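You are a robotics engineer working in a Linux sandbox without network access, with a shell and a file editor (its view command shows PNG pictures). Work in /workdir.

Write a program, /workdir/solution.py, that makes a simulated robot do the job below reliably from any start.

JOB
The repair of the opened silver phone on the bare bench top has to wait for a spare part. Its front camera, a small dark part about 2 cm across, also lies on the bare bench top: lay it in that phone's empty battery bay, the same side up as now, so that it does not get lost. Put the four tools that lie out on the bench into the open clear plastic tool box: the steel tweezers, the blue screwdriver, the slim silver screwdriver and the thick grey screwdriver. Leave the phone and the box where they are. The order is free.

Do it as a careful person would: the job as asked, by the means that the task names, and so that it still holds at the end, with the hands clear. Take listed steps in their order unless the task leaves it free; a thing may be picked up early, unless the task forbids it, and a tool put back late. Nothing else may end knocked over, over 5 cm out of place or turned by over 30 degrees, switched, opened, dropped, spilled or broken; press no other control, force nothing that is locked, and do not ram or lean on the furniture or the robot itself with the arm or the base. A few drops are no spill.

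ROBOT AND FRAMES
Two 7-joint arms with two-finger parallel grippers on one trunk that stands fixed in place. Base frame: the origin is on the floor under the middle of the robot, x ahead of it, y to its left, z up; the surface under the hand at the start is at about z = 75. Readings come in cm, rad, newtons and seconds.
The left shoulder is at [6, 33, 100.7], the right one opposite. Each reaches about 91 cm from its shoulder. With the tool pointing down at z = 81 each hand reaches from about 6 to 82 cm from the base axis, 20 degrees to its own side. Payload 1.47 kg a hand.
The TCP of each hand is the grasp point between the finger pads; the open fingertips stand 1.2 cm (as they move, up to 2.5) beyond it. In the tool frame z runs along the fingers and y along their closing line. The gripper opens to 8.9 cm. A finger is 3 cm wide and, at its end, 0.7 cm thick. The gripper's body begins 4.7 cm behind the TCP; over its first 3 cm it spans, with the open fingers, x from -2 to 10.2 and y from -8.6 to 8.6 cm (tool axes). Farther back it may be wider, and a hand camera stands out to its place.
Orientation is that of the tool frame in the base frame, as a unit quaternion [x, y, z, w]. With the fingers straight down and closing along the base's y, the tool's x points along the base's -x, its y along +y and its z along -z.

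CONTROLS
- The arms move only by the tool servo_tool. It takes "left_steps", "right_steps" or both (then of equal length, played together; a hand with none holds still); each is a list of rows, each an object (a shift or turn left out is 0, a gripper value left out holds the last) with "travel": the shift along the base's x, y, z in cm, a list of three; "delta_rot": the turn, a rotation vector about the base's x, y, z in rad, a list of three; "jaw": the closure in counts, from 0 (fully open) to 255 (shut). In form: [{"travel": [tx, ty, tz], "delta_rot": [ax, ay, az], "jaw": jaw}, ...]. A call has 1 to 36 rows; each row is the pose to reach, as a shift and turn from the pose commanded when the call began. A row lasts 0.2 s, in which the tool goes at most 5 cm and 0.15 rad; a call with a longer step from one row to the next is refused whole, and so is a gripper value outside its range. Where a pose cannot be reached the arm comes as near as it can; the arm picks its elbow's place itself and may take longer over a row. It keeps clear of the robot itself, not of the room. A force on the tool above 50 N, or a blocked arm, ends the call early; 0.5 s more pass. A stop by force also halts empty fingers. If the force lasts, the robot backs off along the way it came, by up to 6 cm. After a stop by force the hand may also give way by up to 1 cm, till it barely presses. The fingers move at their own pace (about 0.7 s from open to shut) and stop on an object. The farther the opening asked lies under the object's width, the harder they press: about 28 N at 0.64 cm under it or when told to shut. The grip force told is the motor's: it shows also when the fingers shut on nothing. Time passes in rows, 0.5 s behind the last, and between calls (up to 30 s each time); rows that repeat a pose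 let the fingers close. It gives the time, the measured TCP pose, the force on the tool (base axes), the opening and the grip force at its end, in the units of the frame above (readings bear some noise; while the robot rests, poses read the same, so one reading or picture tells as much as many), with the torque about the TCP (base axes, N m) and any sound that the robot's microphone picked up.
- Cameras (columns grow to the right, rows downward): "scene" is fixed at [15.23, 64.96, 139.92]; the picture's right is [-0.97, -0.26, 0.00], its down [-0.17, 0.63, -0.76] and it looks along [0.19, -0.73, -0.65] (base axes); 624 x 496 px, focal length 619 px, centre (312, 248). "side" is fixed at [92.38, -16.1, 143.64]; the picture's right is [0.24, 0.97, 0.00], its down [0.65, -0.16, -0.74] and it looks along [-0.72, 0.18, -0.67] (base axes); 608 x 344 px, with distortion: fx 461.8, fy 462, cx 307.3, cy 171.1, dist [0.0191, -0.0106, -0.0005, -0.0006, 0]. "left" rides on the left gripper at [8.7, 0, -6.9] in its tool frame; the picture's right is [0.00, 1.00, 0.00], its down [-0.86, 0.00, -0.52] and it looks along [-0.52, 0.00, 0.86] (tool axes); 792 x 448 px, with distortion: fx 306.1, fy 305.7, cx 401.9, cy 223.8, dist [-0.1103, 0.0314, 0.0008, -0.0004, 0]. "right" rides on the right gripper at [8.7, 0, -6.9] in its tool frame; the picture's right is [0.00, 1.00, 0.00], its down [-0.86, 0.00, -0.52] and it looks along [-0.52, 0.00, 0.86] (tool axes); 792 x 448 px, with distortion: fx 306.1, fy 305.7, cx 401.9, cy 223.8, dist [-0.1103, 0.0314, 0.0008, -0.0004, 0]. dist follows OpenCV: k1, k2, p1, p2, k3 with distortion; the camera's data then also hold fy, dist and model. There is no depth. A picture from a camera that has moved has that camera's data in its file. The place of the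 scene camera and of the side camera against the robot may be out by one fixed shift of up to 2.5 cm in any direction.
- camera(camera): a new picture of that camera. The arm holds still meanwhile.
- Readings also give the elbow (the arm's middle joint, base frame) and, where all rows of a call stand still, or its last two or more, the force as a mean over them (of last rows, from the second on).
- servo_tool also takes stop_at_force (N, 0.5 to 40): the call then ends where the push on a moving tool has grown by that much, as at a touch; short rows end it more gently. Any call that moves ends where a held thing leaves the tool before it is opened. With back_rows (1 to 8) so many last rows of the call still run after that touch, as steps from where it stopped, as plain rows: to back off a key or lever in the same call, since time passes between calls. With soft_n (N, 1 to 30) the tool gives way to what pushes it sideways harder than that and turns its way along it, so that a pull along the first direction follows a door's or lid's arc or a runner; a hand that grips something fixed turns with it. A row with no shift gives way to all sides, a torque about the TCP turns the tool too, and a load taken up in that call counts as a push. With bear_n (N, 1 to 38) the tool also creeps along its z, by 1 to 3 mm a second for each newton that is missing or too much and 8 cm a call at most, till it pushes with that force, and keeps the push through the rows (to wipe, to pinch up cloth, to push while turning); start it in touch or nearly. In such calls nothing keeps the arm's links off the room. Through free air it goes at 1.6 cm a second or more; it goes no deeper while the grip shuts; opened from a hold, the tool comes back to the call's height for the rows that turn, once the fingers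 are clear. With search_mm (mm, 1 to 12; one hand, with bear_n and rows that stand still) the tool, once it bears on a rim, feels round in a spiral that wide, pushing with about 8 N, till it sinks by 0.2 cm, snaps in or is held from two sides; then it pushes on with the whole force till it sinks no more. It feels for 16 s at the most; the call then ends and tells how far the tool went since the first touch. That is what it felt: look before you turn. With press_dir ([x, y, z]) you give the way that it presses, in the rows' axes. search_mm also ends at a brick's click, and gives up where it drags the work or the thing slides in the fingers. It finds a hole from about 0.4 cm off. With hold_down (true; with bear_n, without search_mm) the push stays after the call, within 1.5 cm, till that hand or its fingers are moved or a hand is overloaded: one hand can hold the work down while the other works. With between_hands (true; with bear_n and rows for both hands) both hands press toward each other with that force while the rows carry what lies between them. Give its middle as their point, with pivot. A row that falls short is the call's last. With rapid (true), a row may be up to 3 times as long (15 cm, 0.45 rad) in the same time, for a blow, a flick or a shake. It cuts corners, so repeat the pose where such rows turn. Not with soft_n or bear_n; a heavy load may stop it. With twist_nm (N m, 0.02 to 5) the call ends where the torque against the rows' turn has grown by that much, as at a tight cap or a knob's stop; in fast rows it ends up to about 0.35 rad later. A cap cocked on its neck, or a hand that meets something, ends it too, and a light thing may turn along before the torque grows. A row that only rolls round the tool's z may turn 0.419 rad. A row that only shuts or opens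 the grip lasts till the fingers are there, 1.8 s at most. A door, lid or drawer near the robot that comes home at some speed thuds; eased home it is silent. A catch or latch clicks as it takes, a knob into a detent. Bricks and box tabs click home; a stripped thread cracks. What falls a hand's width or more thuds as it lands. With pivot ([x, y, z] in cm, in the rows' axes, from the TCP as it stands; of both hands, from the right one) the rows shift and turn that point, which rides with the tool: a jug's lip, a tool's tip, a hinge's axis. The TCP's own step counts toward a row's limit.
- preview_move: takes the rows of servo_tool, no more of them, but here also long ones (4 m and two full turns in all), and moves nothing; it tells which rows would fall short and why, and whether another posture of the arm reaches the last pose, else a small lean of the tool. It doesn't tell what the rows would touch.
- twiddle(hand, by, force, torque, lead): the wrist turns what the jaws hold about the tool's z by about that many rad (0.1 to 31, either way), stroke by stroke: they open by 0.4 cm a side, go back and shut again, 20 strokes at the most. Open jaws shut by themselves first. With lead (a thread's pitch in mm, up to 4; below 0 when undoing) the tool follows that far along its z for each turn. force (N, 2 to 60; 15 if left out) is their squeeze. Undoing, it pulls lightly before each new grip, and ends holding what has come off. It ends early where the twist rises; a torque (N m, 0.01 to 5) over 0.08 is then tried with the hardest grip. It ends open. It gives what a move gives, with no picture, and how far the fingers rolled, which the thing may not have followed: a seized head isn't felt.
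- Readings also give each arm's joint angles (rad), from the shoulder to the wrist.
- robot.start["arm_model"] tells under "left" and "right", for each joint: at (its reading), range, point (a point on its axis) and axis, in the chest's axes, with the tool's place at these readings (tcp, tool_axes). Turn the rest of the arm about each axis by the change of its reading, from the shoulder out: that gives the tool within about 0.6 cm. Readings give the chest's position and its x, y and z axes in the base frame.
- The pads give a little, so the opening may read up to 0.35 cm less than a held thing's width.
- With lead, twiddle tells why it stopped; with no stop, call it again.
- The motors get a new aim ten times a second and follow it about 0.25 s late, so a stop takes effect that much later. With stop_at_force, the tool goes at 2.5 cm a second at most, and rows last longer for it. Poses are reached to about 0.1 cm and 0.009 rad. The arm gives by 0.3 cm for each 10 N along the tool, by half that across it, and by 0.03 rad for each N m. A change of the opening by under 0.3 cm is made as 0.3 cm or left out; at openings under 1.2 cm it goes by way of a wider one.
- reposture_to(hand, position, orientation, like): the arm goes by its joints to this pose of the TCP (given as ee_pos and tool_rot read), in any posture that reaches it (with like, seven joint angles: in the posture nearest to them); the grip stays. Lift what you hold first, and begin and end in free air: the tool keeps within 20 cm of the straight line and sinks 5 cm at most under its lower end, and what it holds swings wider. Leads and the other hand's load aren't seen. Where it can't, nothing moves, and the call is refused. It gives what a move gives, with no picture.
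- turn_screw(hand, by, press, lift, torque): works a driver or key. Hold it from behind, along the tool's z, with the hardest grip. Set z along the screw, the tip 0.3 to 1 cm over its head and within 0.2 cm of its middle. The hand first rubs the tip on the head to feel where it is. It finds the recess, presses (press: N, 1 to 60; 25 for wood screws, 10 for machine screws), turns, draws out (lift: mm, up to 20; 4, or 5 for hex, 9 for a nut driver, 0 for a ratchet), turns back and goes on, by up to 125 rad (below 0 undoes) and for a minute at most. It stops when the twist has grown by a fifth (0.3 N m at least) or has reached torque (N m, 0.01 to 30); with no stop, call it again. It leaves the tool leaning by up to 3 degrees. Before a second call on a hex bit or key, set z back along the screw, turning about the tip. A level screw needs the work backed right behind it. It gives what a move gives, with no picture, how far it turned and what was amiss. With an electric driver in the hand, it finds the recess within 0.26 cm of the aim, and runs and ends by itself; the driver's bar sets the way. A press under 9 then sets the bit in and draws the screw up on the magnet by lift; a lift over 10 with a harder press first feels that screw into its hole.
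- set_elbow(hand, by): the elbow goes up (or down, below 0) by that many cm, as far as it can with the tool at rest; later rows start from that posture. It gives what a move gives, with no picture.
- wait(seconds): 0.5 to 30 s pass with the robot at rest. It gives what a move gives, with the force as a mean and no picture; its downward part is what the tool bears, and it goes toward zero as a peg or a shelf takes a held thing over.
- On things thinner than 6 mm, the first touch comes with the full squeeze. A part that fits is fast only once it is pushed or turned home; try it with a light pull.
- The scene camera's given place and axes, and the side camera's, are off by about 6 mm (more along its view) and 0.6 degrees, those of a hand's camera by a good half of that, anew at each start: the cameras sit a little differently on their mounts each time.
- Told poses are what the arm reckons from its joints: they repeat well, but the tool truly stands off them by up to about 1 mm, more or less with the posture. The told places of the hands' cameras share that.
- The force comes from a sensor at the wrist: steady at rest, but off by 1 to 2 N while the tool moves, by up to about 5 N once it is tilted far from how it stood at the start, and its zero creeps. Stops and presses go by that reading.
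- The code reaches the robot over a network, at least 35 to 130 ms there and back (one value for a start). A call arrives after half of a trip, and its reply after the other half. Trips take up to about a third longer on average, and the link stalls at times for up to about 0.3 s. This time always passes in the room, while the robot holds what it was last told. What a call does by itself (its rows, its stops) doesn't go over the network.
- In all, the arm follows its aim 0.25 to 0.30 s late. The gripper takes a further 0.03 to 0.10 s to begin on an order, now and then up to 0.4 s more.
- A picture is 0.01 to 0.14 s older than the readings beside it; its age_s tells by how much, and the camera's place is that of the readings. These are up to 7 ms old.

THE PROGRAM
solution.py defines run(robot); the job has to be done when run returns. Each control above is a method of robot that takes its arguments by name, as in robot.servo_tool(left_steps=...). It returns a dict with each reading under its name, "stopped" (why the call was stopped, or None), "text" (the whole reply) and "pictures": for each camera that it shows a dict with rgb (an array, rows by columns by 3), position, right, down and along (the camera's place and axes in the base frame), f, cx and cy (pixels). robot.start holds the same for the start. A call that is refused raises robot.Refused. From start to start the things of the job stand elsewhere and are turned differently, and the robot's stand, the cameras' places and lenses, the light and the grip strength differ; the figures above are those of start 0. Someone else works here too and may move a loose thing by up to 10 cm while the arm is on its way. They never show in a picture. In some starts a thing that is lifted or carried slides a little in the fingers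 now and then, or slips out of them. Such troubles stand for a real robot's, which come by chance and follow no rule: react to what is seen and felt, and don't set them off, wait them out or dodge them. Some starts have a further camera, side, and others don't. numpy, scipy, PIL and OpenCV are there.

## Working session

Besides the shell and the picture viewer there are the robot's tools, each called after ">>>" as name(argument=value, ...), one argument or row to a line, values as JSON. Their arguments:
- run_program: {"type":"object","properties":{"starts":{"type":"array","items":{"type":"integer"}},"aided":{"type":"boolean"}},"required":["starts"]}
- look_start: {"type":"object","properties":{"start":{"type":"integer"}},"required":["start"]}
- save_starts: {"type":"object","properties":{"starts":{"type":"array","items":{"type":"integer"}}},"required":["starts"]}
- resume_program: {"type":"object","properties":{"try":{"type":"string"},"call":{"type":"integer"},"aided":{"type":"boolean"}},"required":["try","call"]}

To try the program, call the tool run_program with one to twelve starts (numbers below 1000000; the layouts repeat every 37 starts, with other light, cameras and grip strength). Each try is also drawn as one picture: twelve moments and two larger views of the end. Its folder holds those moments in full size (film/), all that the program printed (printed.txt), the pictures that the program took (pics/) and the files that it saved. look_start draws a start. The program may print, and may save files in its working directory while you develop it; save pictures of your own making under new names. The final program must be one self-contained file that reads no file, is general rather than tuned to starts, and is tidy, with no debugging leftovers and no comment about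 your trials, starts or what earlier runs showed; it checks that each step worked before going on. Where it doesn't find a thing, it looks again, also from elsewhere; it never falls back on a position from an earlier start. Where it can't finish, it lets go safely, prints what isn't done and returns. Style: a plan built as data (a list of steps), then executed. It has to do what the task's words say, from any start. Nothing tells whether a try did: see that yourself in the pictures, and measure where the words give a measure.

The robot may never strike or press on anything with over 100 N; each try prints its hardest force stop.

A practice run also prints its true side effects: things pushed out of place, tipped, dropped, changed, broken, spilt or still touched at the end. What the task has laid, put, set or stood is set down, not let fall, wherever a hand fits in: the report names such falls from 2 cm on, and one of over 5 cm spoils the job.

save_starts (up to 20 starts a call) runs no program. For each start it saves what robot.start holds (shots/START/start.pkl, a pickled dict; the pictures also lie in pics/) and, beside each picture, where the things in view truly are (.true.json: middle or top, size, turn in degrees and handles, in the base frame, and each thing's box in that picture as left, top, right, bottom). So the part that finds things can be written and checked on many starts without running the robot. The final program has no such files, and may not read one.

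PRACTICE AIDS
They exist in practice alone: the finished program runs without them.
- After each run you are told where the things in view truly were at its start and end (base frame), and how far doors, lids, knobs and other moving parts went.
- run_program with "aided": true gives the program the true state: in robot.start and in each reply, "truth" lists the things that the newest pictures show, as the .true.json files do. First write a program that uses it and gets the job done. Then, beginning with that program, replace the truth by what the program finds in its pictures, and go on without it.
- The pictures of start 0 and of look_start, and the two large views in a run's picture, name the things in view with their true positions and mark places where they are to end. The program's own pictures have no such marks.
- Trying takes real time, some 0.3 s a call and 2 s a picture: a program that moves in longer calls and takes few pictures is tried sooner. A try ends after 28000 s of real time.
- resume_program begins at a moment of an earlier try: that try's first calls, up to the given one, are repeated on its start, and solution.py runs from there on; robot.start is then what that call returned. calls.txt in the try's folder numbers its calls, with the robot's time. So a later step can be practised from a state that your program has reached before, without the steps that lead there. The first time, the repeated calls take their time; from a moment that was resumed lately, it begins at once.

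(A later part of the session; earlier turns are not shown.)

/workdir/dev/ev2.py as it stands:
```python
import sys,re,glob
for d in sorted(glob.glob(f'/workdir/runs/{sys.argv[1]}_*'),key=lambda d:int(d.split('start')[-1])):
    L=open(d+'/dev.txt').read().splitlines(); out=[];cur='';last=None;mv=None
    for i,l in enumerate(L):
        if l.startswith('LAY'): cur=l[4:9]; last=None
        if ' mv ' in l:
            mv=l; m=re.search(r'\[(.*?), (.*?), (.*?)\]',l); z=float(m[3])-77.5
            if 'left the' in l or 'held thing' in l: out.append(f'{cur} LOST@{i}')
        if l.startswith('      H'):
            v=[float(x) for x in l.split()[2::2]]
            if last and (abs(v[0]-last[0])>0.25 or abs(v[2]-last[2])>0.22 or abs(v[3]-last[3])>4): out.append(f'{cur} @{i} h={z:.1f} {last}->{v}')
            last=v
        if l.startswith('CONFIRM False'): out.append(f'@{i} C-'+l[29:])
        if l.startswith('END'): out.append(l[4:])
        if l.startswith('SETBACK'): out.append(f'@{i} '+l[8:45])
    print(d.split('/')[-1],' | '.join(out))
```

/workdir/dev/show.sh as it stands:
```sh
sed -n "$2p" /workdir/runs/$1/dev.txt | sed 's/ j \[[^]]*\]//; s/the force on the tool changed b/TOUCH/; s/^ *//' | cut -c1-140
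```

>>> run_program(
  starts=[54,59,60,61,62,63],
  aided=true,
)

```text
start 54: the program ran to its end; ended at 269 s after 110 calls; force stops 0; side effects: none; picture: runs/018_start54/film.png
truly, at the start (base frame, cm): front camera middle [51.0, 19.0, 75.2], turned -90.0 degrees; silver housing battery bay top [56.6, 28.9, 75.1], turned -90.0 degrees; curved tweezers middle [44.6, 10.8, 75.1], turned -86.0 degrees; clear tool box top [49.4, -25.3, 75.2], turned -71.0 degrees; five-point screwdriver middle [51.2, -5.0, 75.6], turned -90.0 degrees; cross screwdriver middle [51.8, 0.0, 75.7], turned -91.0 degrees; three-point screwdriver middle [51.8, -10.0, 75.8], turned -90.0 degrees; flat screwdriver swivel middle [44.0, -19.2, 75.9], turned to 0.0 degrees (shut 0.0, open 360.0); tweezer arm middle [44.8, 11.8, 75.5], turned to 3.2 degrees (shut 0.0, open 3.0); brass-capped screwdriver swivel middle [46.0, -19.1, 75.8], turned to -0.2 degrees (shut 0.0, open 360.0); flat screwdriver middle [45.4, -24.4, 75.9], turned -165.0 degrees; cotton wad middle [49.5, -19.5, 75.9]; fan rotor middle [69.7, 35.9, 115.6], turned to -0.2 degrees (shut 0.0, open 360.0); brass-capped screwdriver middle [47.1, -25.1, 75.7], turned -170.0 degrees; speaker module middle [52.0, 26.0, 75.3], turned -90.0 degrees; three-point screwdriver swivel middle [46.3, -10.0, 75.9], turned to -0.0 degrees (shut 0.0, open 360.0)
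truly, at the end (base frame, cm): front camera middle [54.7, 28.7, 75.3], turned -91.0 degrees; silver housing battery bay top [56.6, 28.9, 75.1], turned -90.0 degrees; curved tweezers middle [51.5, -25.8, 76.3], turned 109.0 degrees; clear tool box top [49.6, -25.3, 75.2], turned -70.0 degrees; five-point screwdriver middle [46.8, -26.1, 75.8], turned 14.0 degrees; cross screwdriver middle [52.6, -25.3, 76.8], turned 19.0 degrees; three-point screwdriver middle [49.7, -26.0, 77.0], turned 20.0 degrees; five-point screwdriver swivel middle [48.2, -32.4, 76.1], turned to -1.8 degrees (shut 0.0, open 360.0); three-point screwdriver swivel middle [51.6, -31.2, 76.9], turned to -0.1 degrees (shut 0.0, open 360.0); rubber press block middle [52.5, -31.8, 75.6], turned -70.0 degrees; tweezer arm middle [51.5, -26.8, 76.7], turned to 3.2 degrees (shut 0.0, open 3.0); cross screwdriver swivel middle [54.5, -30.7, 76.9], turned to -0.4 degrees (shut 0.0, open 360.0); flat screwdriver middle [45.1, -24.6, 75.9], turned -166.0 degrees; brass-capped screwdriver middle [47.8, -25.1, 75.7], turned -160.0 degrees; tool box middle [49.5, -25.3, 76.2], turned -70.0 degrees; ring magnet middle [50.2, -23.8, 75.7], turned -71.0 degrees
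truly, parts that move: flat screwdriver swivel turns from 0 (shut) to 360 (open) degrees: 0 at the start, -1.3 to 0 on the way, -0.1 at the end; tweezer arm turns from 0 (shut) to 3 (open) degrees: 3.2 at the start, 0 to 3.2 on the way, 3.2 at the end; brass-capped screwdriver swivel turns from 0 (shut) to 360 (open) degrees: -0.2 at the start, -1.3 to 0.8 on the way, -1.3 at the end; fan rotor turns from 0 (shut) to 360 (open) degrees: -0.2 at the start, -0.2 to -0.2 on the way, -0.2 at the end; three-point screwdriver swivel turns from 0 (shut) to 360 (open) degrees: -0 at the start, -0.1 to -0 on the way, -0.1 at the end; five-point screwdriver swivel turns from 0 (shut) to 360 (open) degrees: 0.1 at the start, -24.5 to 0.1 on the way, -1.8 at the end; tool box lid turns from 0 (shut) to 188 (open) degrees: 188 at the start, 188 to 188 on the way, 188 at the end; cross screwdriver swivel turns from 0 (shut) to 360 (open) degrees: 0.1 at the start, -5.3 to 0.2 on the way, -0.4 at the end
0 lines []

start 59: the program ran to its end; ended at 260 s after 110 calls; force stops 0; side effects: none; picture: runs/018_start59/film.png
truly, at the start (base frame, cm): front camera middle [35.0, 19.3, 75.2], turned 166.0 degrees; silver housing battery bay top [41.6, 28.9, 75.1], turned -90.0 degrees; curved tweezers middle [43.9, 8.9, 75.1], turned 46.0 degrees; clear tool box top [34.3, -30.6, 75.2], turned 52.0 degrees; five-point screwdriver middle [36.2, -5.0, 75.6], turned -90.0 degrees; cross screwdriver middle [36.8, 0.0, 75.7], turned -91.0 degrees; three-point screwdriver middle [36.8, -10.0, 75.8], turned -90.0 degrees; fan rotor middle [54.7, 35.9, 115.6], turned to -0.2 degrees (shut 0.0, open 360.0); tilting fan head middle [54.7, 38.9, 115.7], turned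 to -0.0 degrees (shut 0.0, open 30.0); fan dial middle [51.6, 43.1, 95.1], turned to 0.0 degrees (shut 0.0, open 120.0); rubber press block middle [38.2, -24.7, 75.6], turned 52.0 degrees; three-point screwdriver swivel middle [31.3, -10.0, 75.9], turned to -0.0 degrees (shut 0.0, open 360.0); speaker module middle [37.0, 26.0, 75.3], turned -90.0 degrees; logic board middle [42.9, 27.1, 75.3], turned -90.0 degrees; opened phone middle [42.0, 28.0, 75.3], turned -90.0 degrees; rear camera middle [48.1, 25.9, 75.3], turned -90.0 degrees
truly, at the end (base frame, cm): front camera middle [39.8, 29.3, 75.3], turned 180.0 degrees; silver housing battery bay top [41.6, 28.9, 75.1], turned -90.0 degrees; curved tweezers middle [33.2, -28.8, 76.3], turned -128.0 degrees; clear tool box top [34.2, -30.4, 75.2], turned 53.0 degrees; five-point screwdriver middle [36.6, -32.2, 76.7], turned 134.0 degrees; cross screwdriver middle [32.7, -27.7, 76.8], turned 142.0 degrees; three-point screwdriver middle [34.9, -29.6, 77.0], turned 142.0 degrees; flat screwdriver middle [35.9, -34.4, 75.9], turned -43.0 degrees; five-point screwdriver swivel middle [41.2, -27.6, 76.2], turned to 73.8 degrees (shut 0.0, open 360.0); brass-capped screwdriver middle [35.5, -32.6, 75.7], turned -48.0 degrees; three-point screwdriver swivel middle [38.3, -25.2, 76.9], turned to -0.0 degrees (shut 0.0, open 360.0); tweezer arm middle [34.0, -28.2, 76.7], turned to 3.2 degrees (shut 0.0, open 3.0); flat screwdriver swivel middle [32.2, -38.3, 75.9], turned to -0.1 degrees (shut 0.0, open 360.0); tool box middle [34.3, -30.5, 76.2], turned 53.0 degrees; brass-capped screwdriver swivel middle [31.0, -36.7, 75.8], turned to 20.8 degrees (shut 0.0, open 360.0); ring magnet middle [32.6, -30.8, 75.7], turned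 52.0 degrees
truly, parts that move: fan rotor turns from 0 (shut) to 360 (open) degrees: -0.2 at the start, -0.2 to -0.2 on the way, -0.2 at the end; tilting fan head turns from 0 (shut) to 30 (open) degrees: -0 at the start, -0 to -0 on the way, -0 at the end; fan dial turns from 0 (shut) to 120 (open) degrees: 0 at the start, 0 to 0 on the way, 0 at the end; three-point screwdriver swivel turns from 0 (shut) to 360 (open) degrees: -0 at the start, -0.1 to 0.5 on the way, -0 at the end; five-point screwdriver swivel turns from 0 (shut) to 360 (open) degrees: 0.1 at the start, -22.7 to 73.8 on the way, 73.8 at the end; tool box lid turns from 0 (shut) to 188 (open) degrees: 188 at the start, 188 to 188 on the way, 188 at the end; cross screwdriver swivel turns from 0 (shut) to 360 (open) degrees: 0.1 at the start, -0.1 to 1.2 on the way, -0 at the end; flat screwdriver swivel turns from 0 (shut) to 360 (open) degrees: 0 at the start, -0.4 to 0 on the way, -0.1 at the end
0 lines []

start 60: the program ran to its end; ended at 257 s after 117 calls; force stops 0; side effects: none; picture: runs/018_start60/film.png
truly, at the start (base frame, cm): front camera middle [38.5, 18.9, 75.2], turned -1.0 degrees; silver housing battery bay top [41.6, 28.9, 75.1], turned -90.0 degrees; curved tweezers middle [48.4, -7.6, 75.1], turned -71.0 degrees; clear tool box top [38.2, -29.9, 75.2], turned 163.0 degrees; five-point screwdriver middle [36.2, -5.0, 75.6], turned -90.0 degrees; cross screwdriver middle [36.8, 0.0, 75.7], turned -91.0 degrees; three-point screwdriver middle [36.8, -10.0, 75.8], turned -90.0 degrees; fan rotor middle [54.7, 35.9, 115.6], turned to -0.2 degrees (shut 0.0, open 360.0); flat screwdriver middle [41.3, -27.2, 75.9], turned 69.0 degrees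; tilting fan head middle [54.7, 38.9, 115.7], turned to -0.0 degrees (shut 0.0, open 30.0); brass-capped screwdriver middle [39.7, -28.2, 75.7], turned 64.0 degrees; flat screwdriver swivel middle [46.3, -29.1, 75.9], turned to 0.0 degrees (shut 0.0, open 360.0); brass-capped screwdriver swivel middle [45.2, -30.8, 75.8], turned to -0.2 degrees (shut 0.0, open 360.0); tool box middle [38.2, -29.8, 76.2], turned 163.0 degrees; cross screwdriver swivel middle [31.1, 0.1, 75.8], turned to 0.1 degrees (shut 0.0, open 360.0); tweezer arm middle [48.4, -6.6, 75.5], turned to 3.2 degrees (shut 0.0, open 3.0)
truly, at the end (base frame, cm): front camera middle [40.1, 28.7, 75.3], turned -1.0 degrees; silver housing battery bay top [41.6, 28.9, 75.1], turned -90.0 degrees; curved tweezers middle [36.8, -32.1, 76.3], turned -15.0 degrees; clear tool box top [38.0, -30.2, 75.2], turned 165.0 degrees; five-point screwdriver middle [39.1, -27.9, 76.7], turned -106.0 degrees; cross screwdriver middle [36.6, -32.9, 76.8], turned -103.0 degrees; three-point screwdriver middle [37.3, -30.1, 77.0], turned -106.0 degrees; cotton wad middle [42.7, -33.5, 75.8]; tweezer arm middle [36.0, -31.6, 76.7], turned to 3.2 degrees (shut 0.0, open 3.0); brass-capped screwdriver swivel middle [45.0, -30.9, 75.8], turned to 0.0 degrees (shut 0.0, open 360.0); ring magnet middle [38.9, -31.5, 75.7], turned 164.0 degrees; tool box lid middle [35.2, -40.1, 76.1], turned to 188.0 degrees (shut 0.0, open 188.0); brass-capped screwdriver middle [39.4, -28.4, 75.7], turned 66.0 degrees; tool box middle [38.0, -30.1, 76.2], turned 165.0 degrees; flat screwdriver swivel middle [46.1, -29.1, 75.9], turned to -0.1 degrees (shut 0.0, open 360.0); flat screwdriver middle [41.1, -27.4, 75.9], turned 71.0 degrees
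truly, parts that move: fan rotor turns from 0 (shut) to 360 (open) degrees: -0.2 at the start, -0.2 to -0.2 on the way, -0.2 at the end; tilting fan head turns from 0 (shut) to 30 (open) degrees: -0 at the start, -0 to -0 on the way, -0 at the end; flat screwdriver swivel turns from 0 (shut) to 360 (open) degrees: 0 at the start, -0.7 to 0 on the way, -0.1 at the end; brass-capped screwdriver swivel turns from 0 (shut) to 360 (open) degrees: -0.2 at the start, -0.2 to 0.7 on the way, 0 at the end; cross screwdriver swivel turns from 0 (shut) to 360 (open) degrees: 0.1 at the start, -18.4 to 1.6 on the way, -18.4 at the end; tweezer arm turns from 0 (shut) to 3 (open) degrees: 3.2 at the start, -0 to 3.2 on the way, 3.2 at the end; fan dial turns from 0 (shut) to 120 (open) degrees: 0 at the start, 0 to 0 on the way, 0 at the end; tool box lid turns from 0 (shut) to 188 (open) degrees: 188 at the start, 188 to 188 on the way, 188 at the end
2 lines []

start 61: the program ran to its end; ended at 265 s after 109 calls; force stops 0; side effects: none; picture: runs/018_start61/film.png
truly, at the start (base frame, cm): front camera middle [34.7, 10.5, 75.2], turned 67.0 degrees; silver housing battery bay top [41.6, 18.9, 75.1], turned -90.0 degrees; curved tweezers middle [45.4, -5.1, 75.1], turned -6.0 degrees; clear tool box top [41.6, -37.7, 75.2], turned 154.0 degrees; five-point screwdriver middle [36.2, -15.0, 75.6], turned -90.0 degrees; cross screwdriver middle [36.8, -10.0, 75.7], turned -91.0 degrees; three-point screwdriver middle [36.8, -20.0, 75.8], turned -90.0 degrees; fan rotor middle [54.7, 25.9, 115.6], turned to -0.2 degrees (shut 0.0, open 360.0); tilting fan head middle [54.7, 28.9, 115.7], turned to -0.0 degrees (shut 0.0, open 30.0); fan dial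 middle [51.6, 33.1, 95.1], turned to 0.0 degrees (shut 0.0, open 120.0); three-point screwdriver swivel middle [31.2, -20.0, 75.9], turned to -0.0 degrees (shut 0.0, open 360.0); rubber press block middle [35.0, -35.1, 75.6], turned 154.0 degrees; tool box middle [41.6, -37.6, 76.2], turned 154.0 degrees; flat screwdriver middle [45.1, -35.5, 75.9], turned 60.0 degrees; brass-capped screwdriver middle [43.4, -36.2, 75.7], turned 55.0 degrees; ring magnet middle [42.2, -39.2, 75.7], turned 153.0 degrees
truly, at the end (base frame, cm): front camera middle [40.2, 19.2, 75.3], turned 90.0 degrees; silver housing battery bay top [41.6, 18.9, 75.1], turned -90.0 degrees; curved tweezers middle [40.5, -39.3, 76.3], turned -27.0 degrees; clear tool box top [41.6, -37.7, 75.2], turned 154.0 degrees; five-point screwdriver middle [43.0, -35.3, 76.6], turned -126.0 degrees; cross screwdriver middle [39.5, -39.7, 76.8], turned -117.0 degrees; three-point screwdriver middle [41.3, -37.5, 77.0], turned -116.0 degrees; tweezer arm middle [39.8, -38.6, 76.7], turned to 3.2 degrees (shut 0.0, open 3.0); three-point screwdriver swivel middle [36.3, -35.1, 76.9], turned to 3.4 degrees (shut 0.0, open 360.0); tool box middle [41.7, -37.5, 76.2], turned 154.0 degrees; brass-capped screwdriver middle [43.4, -36.2, 75.7], turned 56.0 degrees; cross screwdriver swivel middle [34.4, -37.2, 76.9], turned to 1.0 degrees (shut 0.0, open 360.0); flat screwdriver middle [45.1, -35.4, 75.9], turned 60.0 degrees; ring magnet middle [42.2, -39.1, 75.7], turned 153.0 degrees; five-point screwdriver swivel middle [37.8, -31.5, 76.1], turned to 70.2 degrees (shut 0.0, open 360.0); cotton wad middle [45.7, -41.8, 75.8]
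truly, parts that move: fan rotor turns from 0 (shut) to 360 (open) degrees: -0.2 at the start, -0.2 to -0.2 on the way, -0.2 at the end; tilting fan head turns from 0 (shut) to 30 (open) degrees: -0 at the start, -0 to -0 on the way, -0 at the end; fan dial turns from 0 (shut) to 120 (open) degrees: 0 at the start, 0 to 0 on the way, 0 at the end; three-point screwdriver swivel turns from 0 (shut) to 360 (open) degrees: -0 at the start, -0 to 3.4 on the way, 3.4 at the end; five-point screwdriver swivel turns from 0 (shut) to 360 (open) degrees: 0.1 at the start, 0.1 to 70.2 on the way, 70.2 at the end; flat screwdriver swivel turns from 0 (shut) to 360 (open) degrees: 0 at the start, 0 to 0 on the way, 0 at the end; brass-capped screwdriver swivel turns from 0 (shut) to 360 (open) degrees: -0.2 at the start, -1.1 to 1 on the way, -0.3 at the end; tool box lid turns from 0 (shut) to 188 (open) degrees: 188 at the start, 188 to 188 on the way, 188 at the end
0 lines []

start 62: the program ran to its end; ended at 392 s after 167 calls; force stops 0; side effects: none; picture: runs/018_start62/film.png
truly, at the start (base frame, cm): front camera middle [41.7, 15.5, 75.2], turned 31.0 degrees; silver housing battery bay top [46.6, 23.9, 75.1], turned -90.0 degrees; curved tweezers middle [52.1, 13.6, 75.1], turned -14.0 degrees; clear tool box top [37.5, -30.9, 75.2], turned -63.0 degrees; five-point screwdriver middle [41.2, -10.0, 75.6], turned -90.0 degrees; cross screwdriver middle [41.8, -5.0, 75.7], turned -91.0 degrees; three-point screwdriver middle [41.8, -15.0, 75.8], turned -90.0 degrees; fan rotor middle [59.7, 30.9, 115.6], turned to -0.2 degrees (shut 0.0, open 360.0); tilting fan head middle [59.7, 33.9, 115.7], turned to -0.0 degrees (shut 0.0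, open 30.0); three-point screwdriver swivel middle [36.2, -15.0, 75.9], turned to -0.0 degrees (shut 0.0, open 360.0); five-point screwdriver swivel middle [34.7, -10.0, 75.9], turned to 0.1 degrees (shut 0.0, open 360.0); fan dial middle [56.6, 38.1, 95.1], turned to 0.0 degrees (shut 0.0, open 120.0); cotton wad middle [36.7, -25.2, 75.9]; cross screwdriver swivel middle [36.1, -4.9, 75.8], turned to 0.1 degrees (shut 0.0, open 360.0); brass-capped screwdriver swivel middle [33.3, -25.3, 75.8], turned to -0.1 degrees (shut 0.0, open 360.0); flat screwdriver swivel middle [31.3, -25.7, 75.9], turned to 0.0 degrees (shut 0.0, open 360.0)
truly, at the end (base frame, cm): front camera middle [45.1, 23.6, 75.3], turned -1.0 degrees; silver housing battery bay top [46.6, 23.9, 75.1], turned -90.0 degrees; curved tweezers middle [39.7, -29.4, 76.3], turned 119.0 degrees; clear tool box top [37.9, -30.8, 75.2], turned -62.0 degrees; five-point screwdriver middle [35.2, -31.8, 76.7], turned 17.0 degrees; cross screwdriver middle [41.2, -29.8, 76.8], turned 34.0 degrees; three-point screwdriver middle [37.5, -31.6, 77.0], turned 33.0 degrees; three-point screwdriver swivel middle [40.5, -36.3, 76.9], turned to -0.9 degrees (shut 0.0, open 360.0); cross screwdriver swivel middle [44.4, -34.5, 76.8], turned to -65.0 degrees (shut 0.0, open 360.0); tweezer arm middle [39.9, -30.3, 76.6], turned to 3.2 degrees (shut 0.0, open 3.0); rubber press block middle [41.7, -36.8, 75.6], turned -62.0 degrees; five-point screwdriver swivel middle [37.3, -38.0, 76.1], turned to 58.5 degrees (shut 0.0, open 360.0); tool box middle [37.8, -30.9, 76.2], turned -62.0 degrees; ring magnet middle [38.2, -29.3, 75.7], turned -63.0 degrees; brass-capped screwdriver middle [35.5, -31.0, 75.7], turned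 -162.0 degrees; tool box lid middle [46.9, -26.0, 76.1], turned to 188.0 degrees (shut 0.0, open 188.0)
truly, parts that move: fan rotor turns from 0 (shut) to 360 (open) degrees: -0.2 at the start, -0.2 to -0.2 on the way, -0.2 at the end; tilting fan head turns from 0 (shut) to 30 (open) degrees: -0 at the start, -0 to -0 on the way, -0 at the end; three-point screwdriver swivel turns from 0 (shut) to 360 (open) degrees: -0 at the start, -0.9 to 0.6 on the way, -0.9 at the end; five-point screwdriver swivel turns from 0 (shut) to 360 (open) degrees: 0.1 at the start, -4 to 60.7 on the way, 58.5 at the end; fan dial turns from 0 (shut) to 120 (open) degrees: 0 at the start, 0 to 0 on the way, 0 at the end; cross screwdriver swivel turns from 0 (shut) to 360 (open) degrees: 0.1 at the start, -65 to 14.2 on the way, -65 at the end; brass-capped screwdriver swivel turns from 0 (shut) to 360 (open) degrees: -0.1 at the start, -0.1 to 22.9 on the way, 22.9 at the end; flat screwdriver swivel turns from 0 (shut) to 360 (open) degrees: 0 at the start, -0.1 to 5.7 on the way, 0 at the end
2 lines []

start 63: the program ran to its end; ended at 310 s after 127 calls; force stops 0; side effects: none; picture: runs/018_start63/film.png
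truly, at the start (base frame, cm): front camera middle [34.2, 13.3, 75.2], turned 154.0 degrees; silver housing battery bay top [41.6, 23.9, 75.1], turned -90.0 degrees; curved tweezers middle [45.1, 14.5, 75.1], turned 3.0 degrees; clear tool box top [32.3, -29.0, 75.2], turned 1.0 degrees; five-point screwdriver middle [36.2, -10.0, 75.6], turned -90.0 degrees; cross screwdriver middle [36.8, -5.0, 75.7], turned -91.0 degrees; three-point screwdriver middle [37.2, -14.9, 76.6], turned -91.0 degrees; fan rotor middle [54.7, 30.9, 115.6], turned to -0.2 degrees (shut 0.0, open 360.0); rubber press block middle [39.3, -28.3, 75.6], turned 1.0 degrees; tilting fan head middle [54.7, 33.9, 115.7], turned to -0.0 degrees (shut 0.0, open 30.0); three-point screwdriver swivel middle [31.7, -14.8, 77.5], turned to -0.0 degrees (shut 0.0, open 360.0); tool box lid middle [32.1, -18.7, 76.1], turned to 188.0 degrees (shut 0.0, open 188.0); tool box middle [32.3, -29.1, 76.2], turned 1.0 degrees; ring magnet middle [31.1, -28.0, 75.7], turned 0.0 degrees; brass-capped screwdriver middle [31.4, -31.1, 75.7], turned -98.0 degrees; tweezer arm middle [44.1, 14.7, 75.5], turned to 3.2 degrees (shut 0.0, open 3.0)
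truly, at the end (base frame, cm): front camera middle [39.6, 24.3, 75.3], turned 180.0 degrees; silver housing battery bay top [41.6, 23.9, 75.1], turned -90.0 degrees; curved tweezers middle [32.4, -26.8, 76.3], turned -178.0 degrees; clear tool box top [32.4, -28.7, 75.2], turned 2.0 degrees; five-point screwdriver middle [32.7, -31.6, 76.6], turned 83.0 degrees; cross screwdriver middle [33.6, -25.9, 76.8], turned 90.0 degrees; three-point screwdriver middle [33.6, -29.0, 77.0], turned 92.0 degrees; five-point screwdriver swivel middle [39.1, -32.4, 76.1], turned to 68.3 degrees (shut 0.0, open 360.0); three-point screwdriver swivel middle [39.2, -28.8, 76.9], turned to -0.7 degrees (shut 0.0, open 360.0); cross screwdriver swivel middle [39.3, -25.8, 76.9], turned to 0.0 degrees (shut 0.0, open 360.0); rubber press block middle [39.4, -28.0, 75.6], turned 2.0 degrees; tweezer arm middle [33.3, -27.0, 76.7], turned to 3.2 degrees (shut 0.0, open 3.0); tool box middle [32.4, -28.9, 76.2], turned 2.0 degrees; brass-capped screwdriver middle [31.5, -30.9, 75.7], turned -96.0 degrees; flat screwdriver middle [30.3, -32.4, 75.9], turned -93.0 degrees; ring magnet middle [31.1, -27.7, 75.7], turned 1.0 degrees
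truly, parts that move: fan rotor turns from 0 (shut) to 360 (open) degrees: -0.2 at the start, -0.2 to -0.2 on the way, -0.2 at the end; tilting fan head turns from 0 (shut) to 30 (open) degrees: -0 at the start, -0 to -0 on the way, -0 at the end; three-point screwdriver swivel turns from 0 (shut) to 360 (open) degrees: -0 at the start, -0.7 to 11.4 on the way, -0.7 at the end; tool box lid turns from 0 (shut) to 188 (open) degrees: 188 at the start, 188 to 188 on the way, 188 at the end; tweezer arm turns from 0 (shut) to 3 (open) degrees: 3.2 at the start, -0 to 3.2 on the way, 3.2 at the end; fan dial turns from 0 (shut) to 120 (open) degrees: 0 at the start, 0 to 0 on the way, 0 at the end; flat screwdriver swivel turns from 0 (shut) to 360 (open) degrees: 0 at the start, -0.1 to 2.7 on the way, -0.1 at the end; brass-capped screwdriver swivel turns from 0 (shut) to 360 (open) degrees: -0.1 at the start, -2.1 to 1.8 on the way, -0.4 at the end
0 lines []
```

```bash
cd /workdir && python3 dev/ev2.py 018 | cut -c1-700
```

```text
018_start54 front -1.5 0.1 -91 z 75.3 t 0 | tweez 1.1 1.4 179 z 76.3 t 4 | blue  2.6 2.8 179 z 76.8 t 90 | slim  1.1 -3.1 174 z 75.8 t 87 | thick 1.6 -0.1 -180 z 77.0 t 91
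018_start59 front -1.5 0.0 -180 z 75.3 t 0 | tweez 0.7 1.5 179 z 76.3 t 2 | blue  2.8 2.8 179 z 76.8 t 89 | slim  1.3 -3.3 171 z 76.7 t 95 | thick 2.0 -0.2 179 z 77.0 t 91
018_start60 @33 the front camera had moved | @40 the front camera lay otherwise than e | front -1.8 0.2 -1 z 75.3 t 0 | tweez 0.7 1.9 -180 z 76.3 t 2 | blue  2.3 3.1 -178 z 76.8 t 89 | slim  0.8 -2.6 179 z 76.7 t 87 | thick 1.6 -0.0 179 z 77.0 t 91
018_start61 tweez @80 h=4.1 [0.06, -0.04, 0.02, 0.0]->[0.41, -0.05, -0.19, 3.0] | tweez @88 h=1.2 [0.45, -0.05, -0.18, 3.0]->[0.45, -0.09, 0.14, 1.0] | front -1.8 0.0 90 z 75.3 t 0 | tweez 0.3 1.7 179 z 76.3 t 3 | blue  2.5 2.7 179 z 76.8 t 89 | slim  1.0 -3.0 170 z 76.6 t 94 | thick 1.3 -0.0 180 z 77.0 t 91
018_start62 @76 the left hand lost its hold | @87 C-[-74.4  22.8] -27 z 94.1 tilt 0 | tweez @291 h=-0.0 [0.15, -0.01, -0.03, 0.0]->[-0.17, -0.03, 0.15, 0.0] | front -1.8 0.1 -1 z 75.3 t 0 | tweez -0.4 2.0 -179 z 76.3 t 4 | blue  2.2 3.5 -174 z 76.8 t 90 | slim  1.0 -3.1 169 z 76.7 t 95 | thick 1.5 -0.7 -175 z 77.0 t 90
018_start63 thick @214 h=0.0 [-0.05, 0.07, 0.48, 89.0]->[-0.06, 0.01, 0.79, 90.0] | front -1.7 0.0 -180 z 75.3 t 0 | tweez 0.1 1.6 -180 z 76.3 t 2 | blue  2.9 2.7 178 z 76.8 t 89 | slim  1.5 -3.1 171 z 76.6 t 94 | thick 2.2 -0.4 -180 z 77.0 t 91
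```

```bash
cd /workdir; bash dev/show.sh 018_start62 60,130 | cut -c1-260
```

```text
mv 69.9 l [23.97, 46.06, 96.39] yaw 90 w 8.89 g 0.0 F [0.0, -0.1, -0.6] 
mv 71.2 r [37.56, -36.53, 93.01] yaw -90 w 8.89 g 0.0 F [-0.1, -0.3, -0.2] 
pic 7 inspect:tweezers
find tool box 2 (37.52,-30.81,-63) l=0.0 s=0.69  err(-0.07,0.06,-0.3)
mv 75.1 r [42.03, -35.99, 98.49] yaw -90 w 8.89 g 0.0 F [0.2, -0.1, -0.2] 
mv 80.1 l [52.24, 14.14, 83.51] yaw 166 w 8.89 g 0.0 F [0.1, -0.6, 0.0] 
pic 8 pick:tweezers
find tweezers 2 (51.91,13.86,-14) l=0.0 s=0.92  err(-0.25,-0.05,-0.0)
mv 82.1 l [52.17, 14.19, 83.58] yaw 166 w 2.87 g 0.0 F [0.1, -0.1, 0.0] 
mv 84.1 l [51.87, 13.84, 80.26] yaw 166 w 2.87 g 0.1 F [0.1, -0.2, -0.1] 
pic 9 pick:tweezers
mv 86.3 l [51.97, 13.84, 78.1] yaw 166 w 2.87 g 0.0 F [0.1, -0.2, 0.1] 
mv 88.8 l [51.9, 13.9, 77.48] yaw 166 w 2.87 g 0.1 F [-0.2, -0.2, 0.4]  TOUCH
mv 91.1 l [51.91, 13.91, 77.5] yaw 166 w 1.05 g 23.8 F [0.1, -0.3, 0.0] 
H slide 0.26 side -0.00 dz 0.10 tilt 0
mv 93.3 l [51.93, 13.93, 80.51] yaw 166 w 1.05 g 0.1 F [0.0, -0.3, -0.2] 
T curved tweezers [52.1, 13.6, 78.0] -14.0 1
SETBACK the left hand lost its hold
mv 94.5 l [51.92, 13.89, 83.48] yaw 166 w 1.05 g 23.9 F [-0.2, -0.1, -0.6] 
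T curved tweezers [52.1, 13.6, 81.0] -14.0 0
H slide 0.24 side 0.01 dz 0.02 tilt 0
mv 99.5 l [24.01, 45.98, 96.46] yaw 90 w 1.05 g 22.8 F [-0.1, -0.3, -0.1] 
T curved tweezers [23.7, 45.7, 94.0] -90.0 1
H slide 0.28 side -0.06 dz 0.04 tilt 1
mv 100.7 r [37.5, -36.48, 93.05] yaw -90 w 8.89 g 0.2 F [-0.1, -0.2, 0.2] 
pic 10 inspect:tweezers
find tool box 2 (37.55,-30.75,-63) l=0.0 s=0.68  err(-0.11,0.11,-0.2)
outcome_at_box False None 
CONFIRM False true in holder [-74.4  22.8] -27 z 94.1 tilt 0
mv 105.5 r [42.01, -36.03, 98.52] yaw -90 w 8.89 g 0.0 F [0.3, 0.4, -0.2] 
pic 11 survey:tweezers
find tweezers 25 None  TRUE (23.95,45.80,-90) l=0.0 s=0.00
mv 109.4 r [41.99, 2.09, 99.43] yaw -90 w 8.89 g 0.1 F [0.1, -0.1, 0.0] 
pic 12 survey:tweezers
find tweezers 25 None  TRUE (23.95,45.80,-90) l=0.0 s=0.00
mv 112.3 r [35.98, -14.17, 91.51] yaw -90 w 8.89 g 0.0 F [0.3, 0.1, 0.2] 
pic 13 survey:tweezers
find tweezers 25 None  TRUE (23.95,45.70,-90) l=0.0 s=0.00
mv 115.5 r [52.11, -13.93, 91.5] yaw -90 w 8.89 g 0.0 F [0.0, 0.3, -0.3] 
pic 14 survey:tweezers
find tweezers 25 None  TRUE (23.95,45.70,-90) l=0.0 s=0.00
mv 118.9 r [51.96, 6.07, 90.49] yaw -90 w 8.89 g 0.0 F [0.1, -0.1, -0.2] 
pic 15 survey:tweezers
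find tweezers 25 None  TRUE (23.95,45.70,-90) l=0.0 s=0.00
mv 121.4 r [34.92, 5.91, 90.56] yaw -90 w 8.89 g 0.1 F [0.0, 0.2, 0.0] 
pic 16 survey:tweezers
find tweezers 25 None  TRUE (23.95,45.70,-90) l=0.0 s=0.00
mv 125.9 r [40.08, -38.05, 91.48] yaw 179 w 8.89 g 0.2 F [0.0, 0.4, 0.1] 
pic 17 survey:tweezers
find tweezers 25 None  TRUE (23.95,45.70,-90) l=0.0 s=0.00
mv 134.7 l [51.9, 13.84, 96.5] yaw 166 w 1.05 g 24.0 F [-0.2, 0.1, 0.1] 
T curved tweezers [52.2, 13.4, 94.0] -14.0 2
H slide 0.40 side -0.10 dz 0.00 tilt 2
mv 142.5 l [51.94, 13.99, 84.11] yaw 166 w 1.05 g 24.2 F [0.0, -0.1, -0.3] 
T curved tweezers [52.2, 13.6, 81.6] -14.0 2
H slide 0.35 side -0.07 dz -0.01 tilt 2
mv 146.6 l [51.86, 13.85, 78.36] yaw 166 w 1.05 g 23.2 F [-0.1, 0.1, -0.1] 
T curved tweezers [52.1, 13.5, 75.9] -14.0 2
H slide 0.32 side -0.03 dz 0.04 tilt 2
mv 149.5 l [51.96, 13.91, 77.49] yaw 166 w 1.05 g 23.5 F [-0.1, -0.1, 1.0]  TOUCH
T curved tweezers [52.3, 13.5, 75.1] -14.0 1
H slide 0.43 side -0.07 dz 0.11 tilt 1
mv 150.3 l [51.96, 13.9, 77.61] yaw 166 w 1.05 g 23.5 F [-0.1, -0.1, 0.2] 
H slide 0.33 side -0.08 dz 0.09 tilt 1
mv 151.3 l [51.96, 13.9, 77.6] yaw 166 w 1.71 g 0.0 F [0.0, -0.2, -0.1] 
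mv 153.2 l [51.91, 13.89, 83.52] yaw 166 w 1.71 g 0.1 F [0.1, -0.1, -0.2] 
LAY blue screwdriver
mv 158.0 l [24.01, 46.06, 96.44] yaw 90 w 1.71 g 0.1 F [0.1, -0.1, 0.0] 
mv 161.0 r [40.12, -4.62, 83.47] yaw 180 w 8.89 g 0.0 F [-0.1, 0.2, 0.1] 
pic 18 pick:blue screwdriver
find blue screwdriver 2 (40.16,-4.90,-0) l=0.0 s=0.75  err(-0.04,0.09,1.0)
```

```bash
cd /workdir; cat dev/p4_hand.py
```

```text
# ---------------------------------------------------------------- moving a hand

OPEN = 8.88
TIPS = 2.5
HOVER = 6.0
SHOULDER = {"left": np.array([6.0, 33.0]), "right": np.array([6.0, -33.0])}
SENSE = {"left": 1, "right": -1}


class Setback(Exception):
    """A step did not work out; it may be tried afresh."""


@dataclass
class Stance:
    """A hand's place, the height of its nearly shut fingertips over the bench, and its turn.
    The camera stands behind the hand as seen along the yaw; a lean tips its view downward."""
    xy: np.ndarray
    height: float
    yaw: float
    lean: float = 0.0

    def numbers(self):
        return np.r_[self.xy, BENCH + TIPS + self.height, self.yaw, self.lean]


def orientation(yaw, lean):
    return Rotation.from_euler("yz", [np.pi + lean, yaw])


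def jaw_counts(opening):
    return int(np.clip(round(255 * (1 - opening / OPEN)), 0, 255))


class Hand:
    def __init__(self, robot, side):
        self.robot, self.side = robot, side
        self.readings = robot.start
        self.yaw = self.lean = 0.0
        self.finger_pictures, self.mount = [], np.zeros(6)
        self.picked_at = None
        self.note(robot.start)

    def note(self, reply):
        """Takes in a reply; the yaw is kept unwrapped, as the last joint is wound."""
        self.readings = reply
        axes = Rotation.from_quat(self.reading("tool_rot")).as_matrix()
        wound = self.easy_yaw(self.xy) + SENSE[self.side] * self.reading("joint angles")[-1]
        self.yaw = wound + wrap(np.arctan2(-axes[0, 1], axes[1, 1]) - wound)
        self.lean = np.arcsin(axes[2, 0])
        return reply["stopped"]

    def reading(self, name):
        return self.readings[f"{self.side}_{name}"]

    @property
    def xy(self):
        return np.array(self.reading("ee_pos")[:2])

    @property
    def height(self):
        return self.reading("ee_pos")[2] - BENCH - TIPS

    @property
    def width(self):
        return self.reading("width")

    @property
    def holding(self):
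        return self.picked_at is not None and self.width > 0.3 and self.reading("grasp_force") > 4

    def easy_yaw(self, xy):
        """The yaw at which the last joint is in the middle of its range at this place."""
        dx, dy = xy - SHOULDER[self.side]
        return np.arctan2(dy, dx) + 3.0 * SENSE[self.side]

    def strain(self, turn, *poses):
        """How far the wrist is wound at most, with a thing held at this turn in these poses."""
        return max(abs(wrap(pose.yaw - turn - self.easy_yaw(pose.xy))) for pose in poses)

    def stance(self, xy, height, yaw, lean=0.0):
        easy = self.easy_yaw(np.asarray(xy))
        return Stance(np.asarray(xy, float), height, easy + wrap(yaw - easy), lean)

    def here(self, height):
        return Stance(self.xy, height, self.yaw, self.lean)

    def path(self, stances, pace):
        """Evenly spaced poses from here through the stances."""
        poses = [self.here(self.height).numbers()]
        for stance in stances:
            change = stance.numbers() - poses[-1]
            steps = max(np.linalg.norm(change[:3]) / pace, np.linalg.norm(change[3:]) / 0.13, 1)
            poses.extend(np.linspace(poses[-1], stance.numbers(), int(np.ceil(steps)) + 1)[1:])
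        return poses[1:]

    def rows(self, poses):
        place = np.array(self.reading("ee_pos"))
        back = Rotation.from_quat(self.reading("tool_rot")).inv()
        return [{"travel": (pose[:3] - place).tolist(),
                 "delta_rot": (orientation(*pose[3:]) * back).as_rotvec().tolist()} for pose in poses]

    def servo(self, rows, **options):
        return self.note(self.robot.servo_tool(**{f"{self.side}_steps": rows}, **options))

    def follow(self, stances, pace, opening=None, **options):
        """Goes through the stances; tells why it stopped early, if it did."""
        poses = self.path(stances, pace)
        for first in range(0, len(poses), 36):
            rows = self.rows(poses[first:first + 36])
            if opening is not None:
                rows[0]["jaw"] = jaw_counts(opening)
            stopped = self.servo(rows, **options)
            if stopped:
                return stopped
        return None

    def go(self, *stances, pace=3.0, **options):
        stopped = self.follow(stances, pace, **options)
        goal = stances[-1]
        if stopped:
            raise Setback(f"{self.side} hand: {stopped}")
        if (np.linalg.norm(np.r_[self.xy - goal.xy, self.height - goal.height]) > 0.6
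                or abs(self.yaw - goal.yaw) > 0.06):
            raise Setback(f"the {self.side} hand fell short of its aim")

    def carry(self, *stances, pace=1.2):
        self.go(*stances, pace=pace)
        if not self.holding:
            raise Setback(f"the {self.side} hand lost its hold")

    def touch_down(self, aim, slow_from, lowest):
        """Sinks at the aim, down to the lowest height at most; tells whether it touched."""
        if self.height > slow_from + 0.3:
            if self.follow([replace(aim, height=slow_from)], 0.35, stop_at_force=4):
                return True
        return bool(self.follow([replace(aim, height=lowest)], 0.1, stop_at_force=3))

    def shift_up(self, distance):
        self.servo([{"travel": [0, 0, distance]}])

    def set_jaws(self, *openings):
        self.servo([{"jaw": jaw_counts(opening)} for opening in openings])

    def close_on(self, width):
        """Closes by small steps, as fingers that shut at speed ride up over a low thing."""
        self.set_jaws(*np.arange(self.width - 0.4, max(width - 0.4, 0.8), -0.38), 0)
        if self.reading("grasp_force") < 12:
            self.set_jaws(0)
        self.picked_at = self.here(self.height)

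    def let_go(self):
        """Takes its weight off what it touches, so as not to drag that, then opens and rises."""
        self.picked_at = None
        self.shift_up(0.12)
        self.set_jaws(self.width + 0.65)
        self.follow([self.here(HOVER)], 1.0)

    def view_of(self, picture):
        if self.width > OPEN - 0.15 and len(self.finger_pictures) < 4:
            self.finger_pictures.append(picture)
            self.mount = fit_mount(self.finger_pictures)
        return View(picture, self.mount, self.width)

    def look(self):
        return self.view_of(self.robot.camera(camera=self.side)["pictures"][self.side])
```

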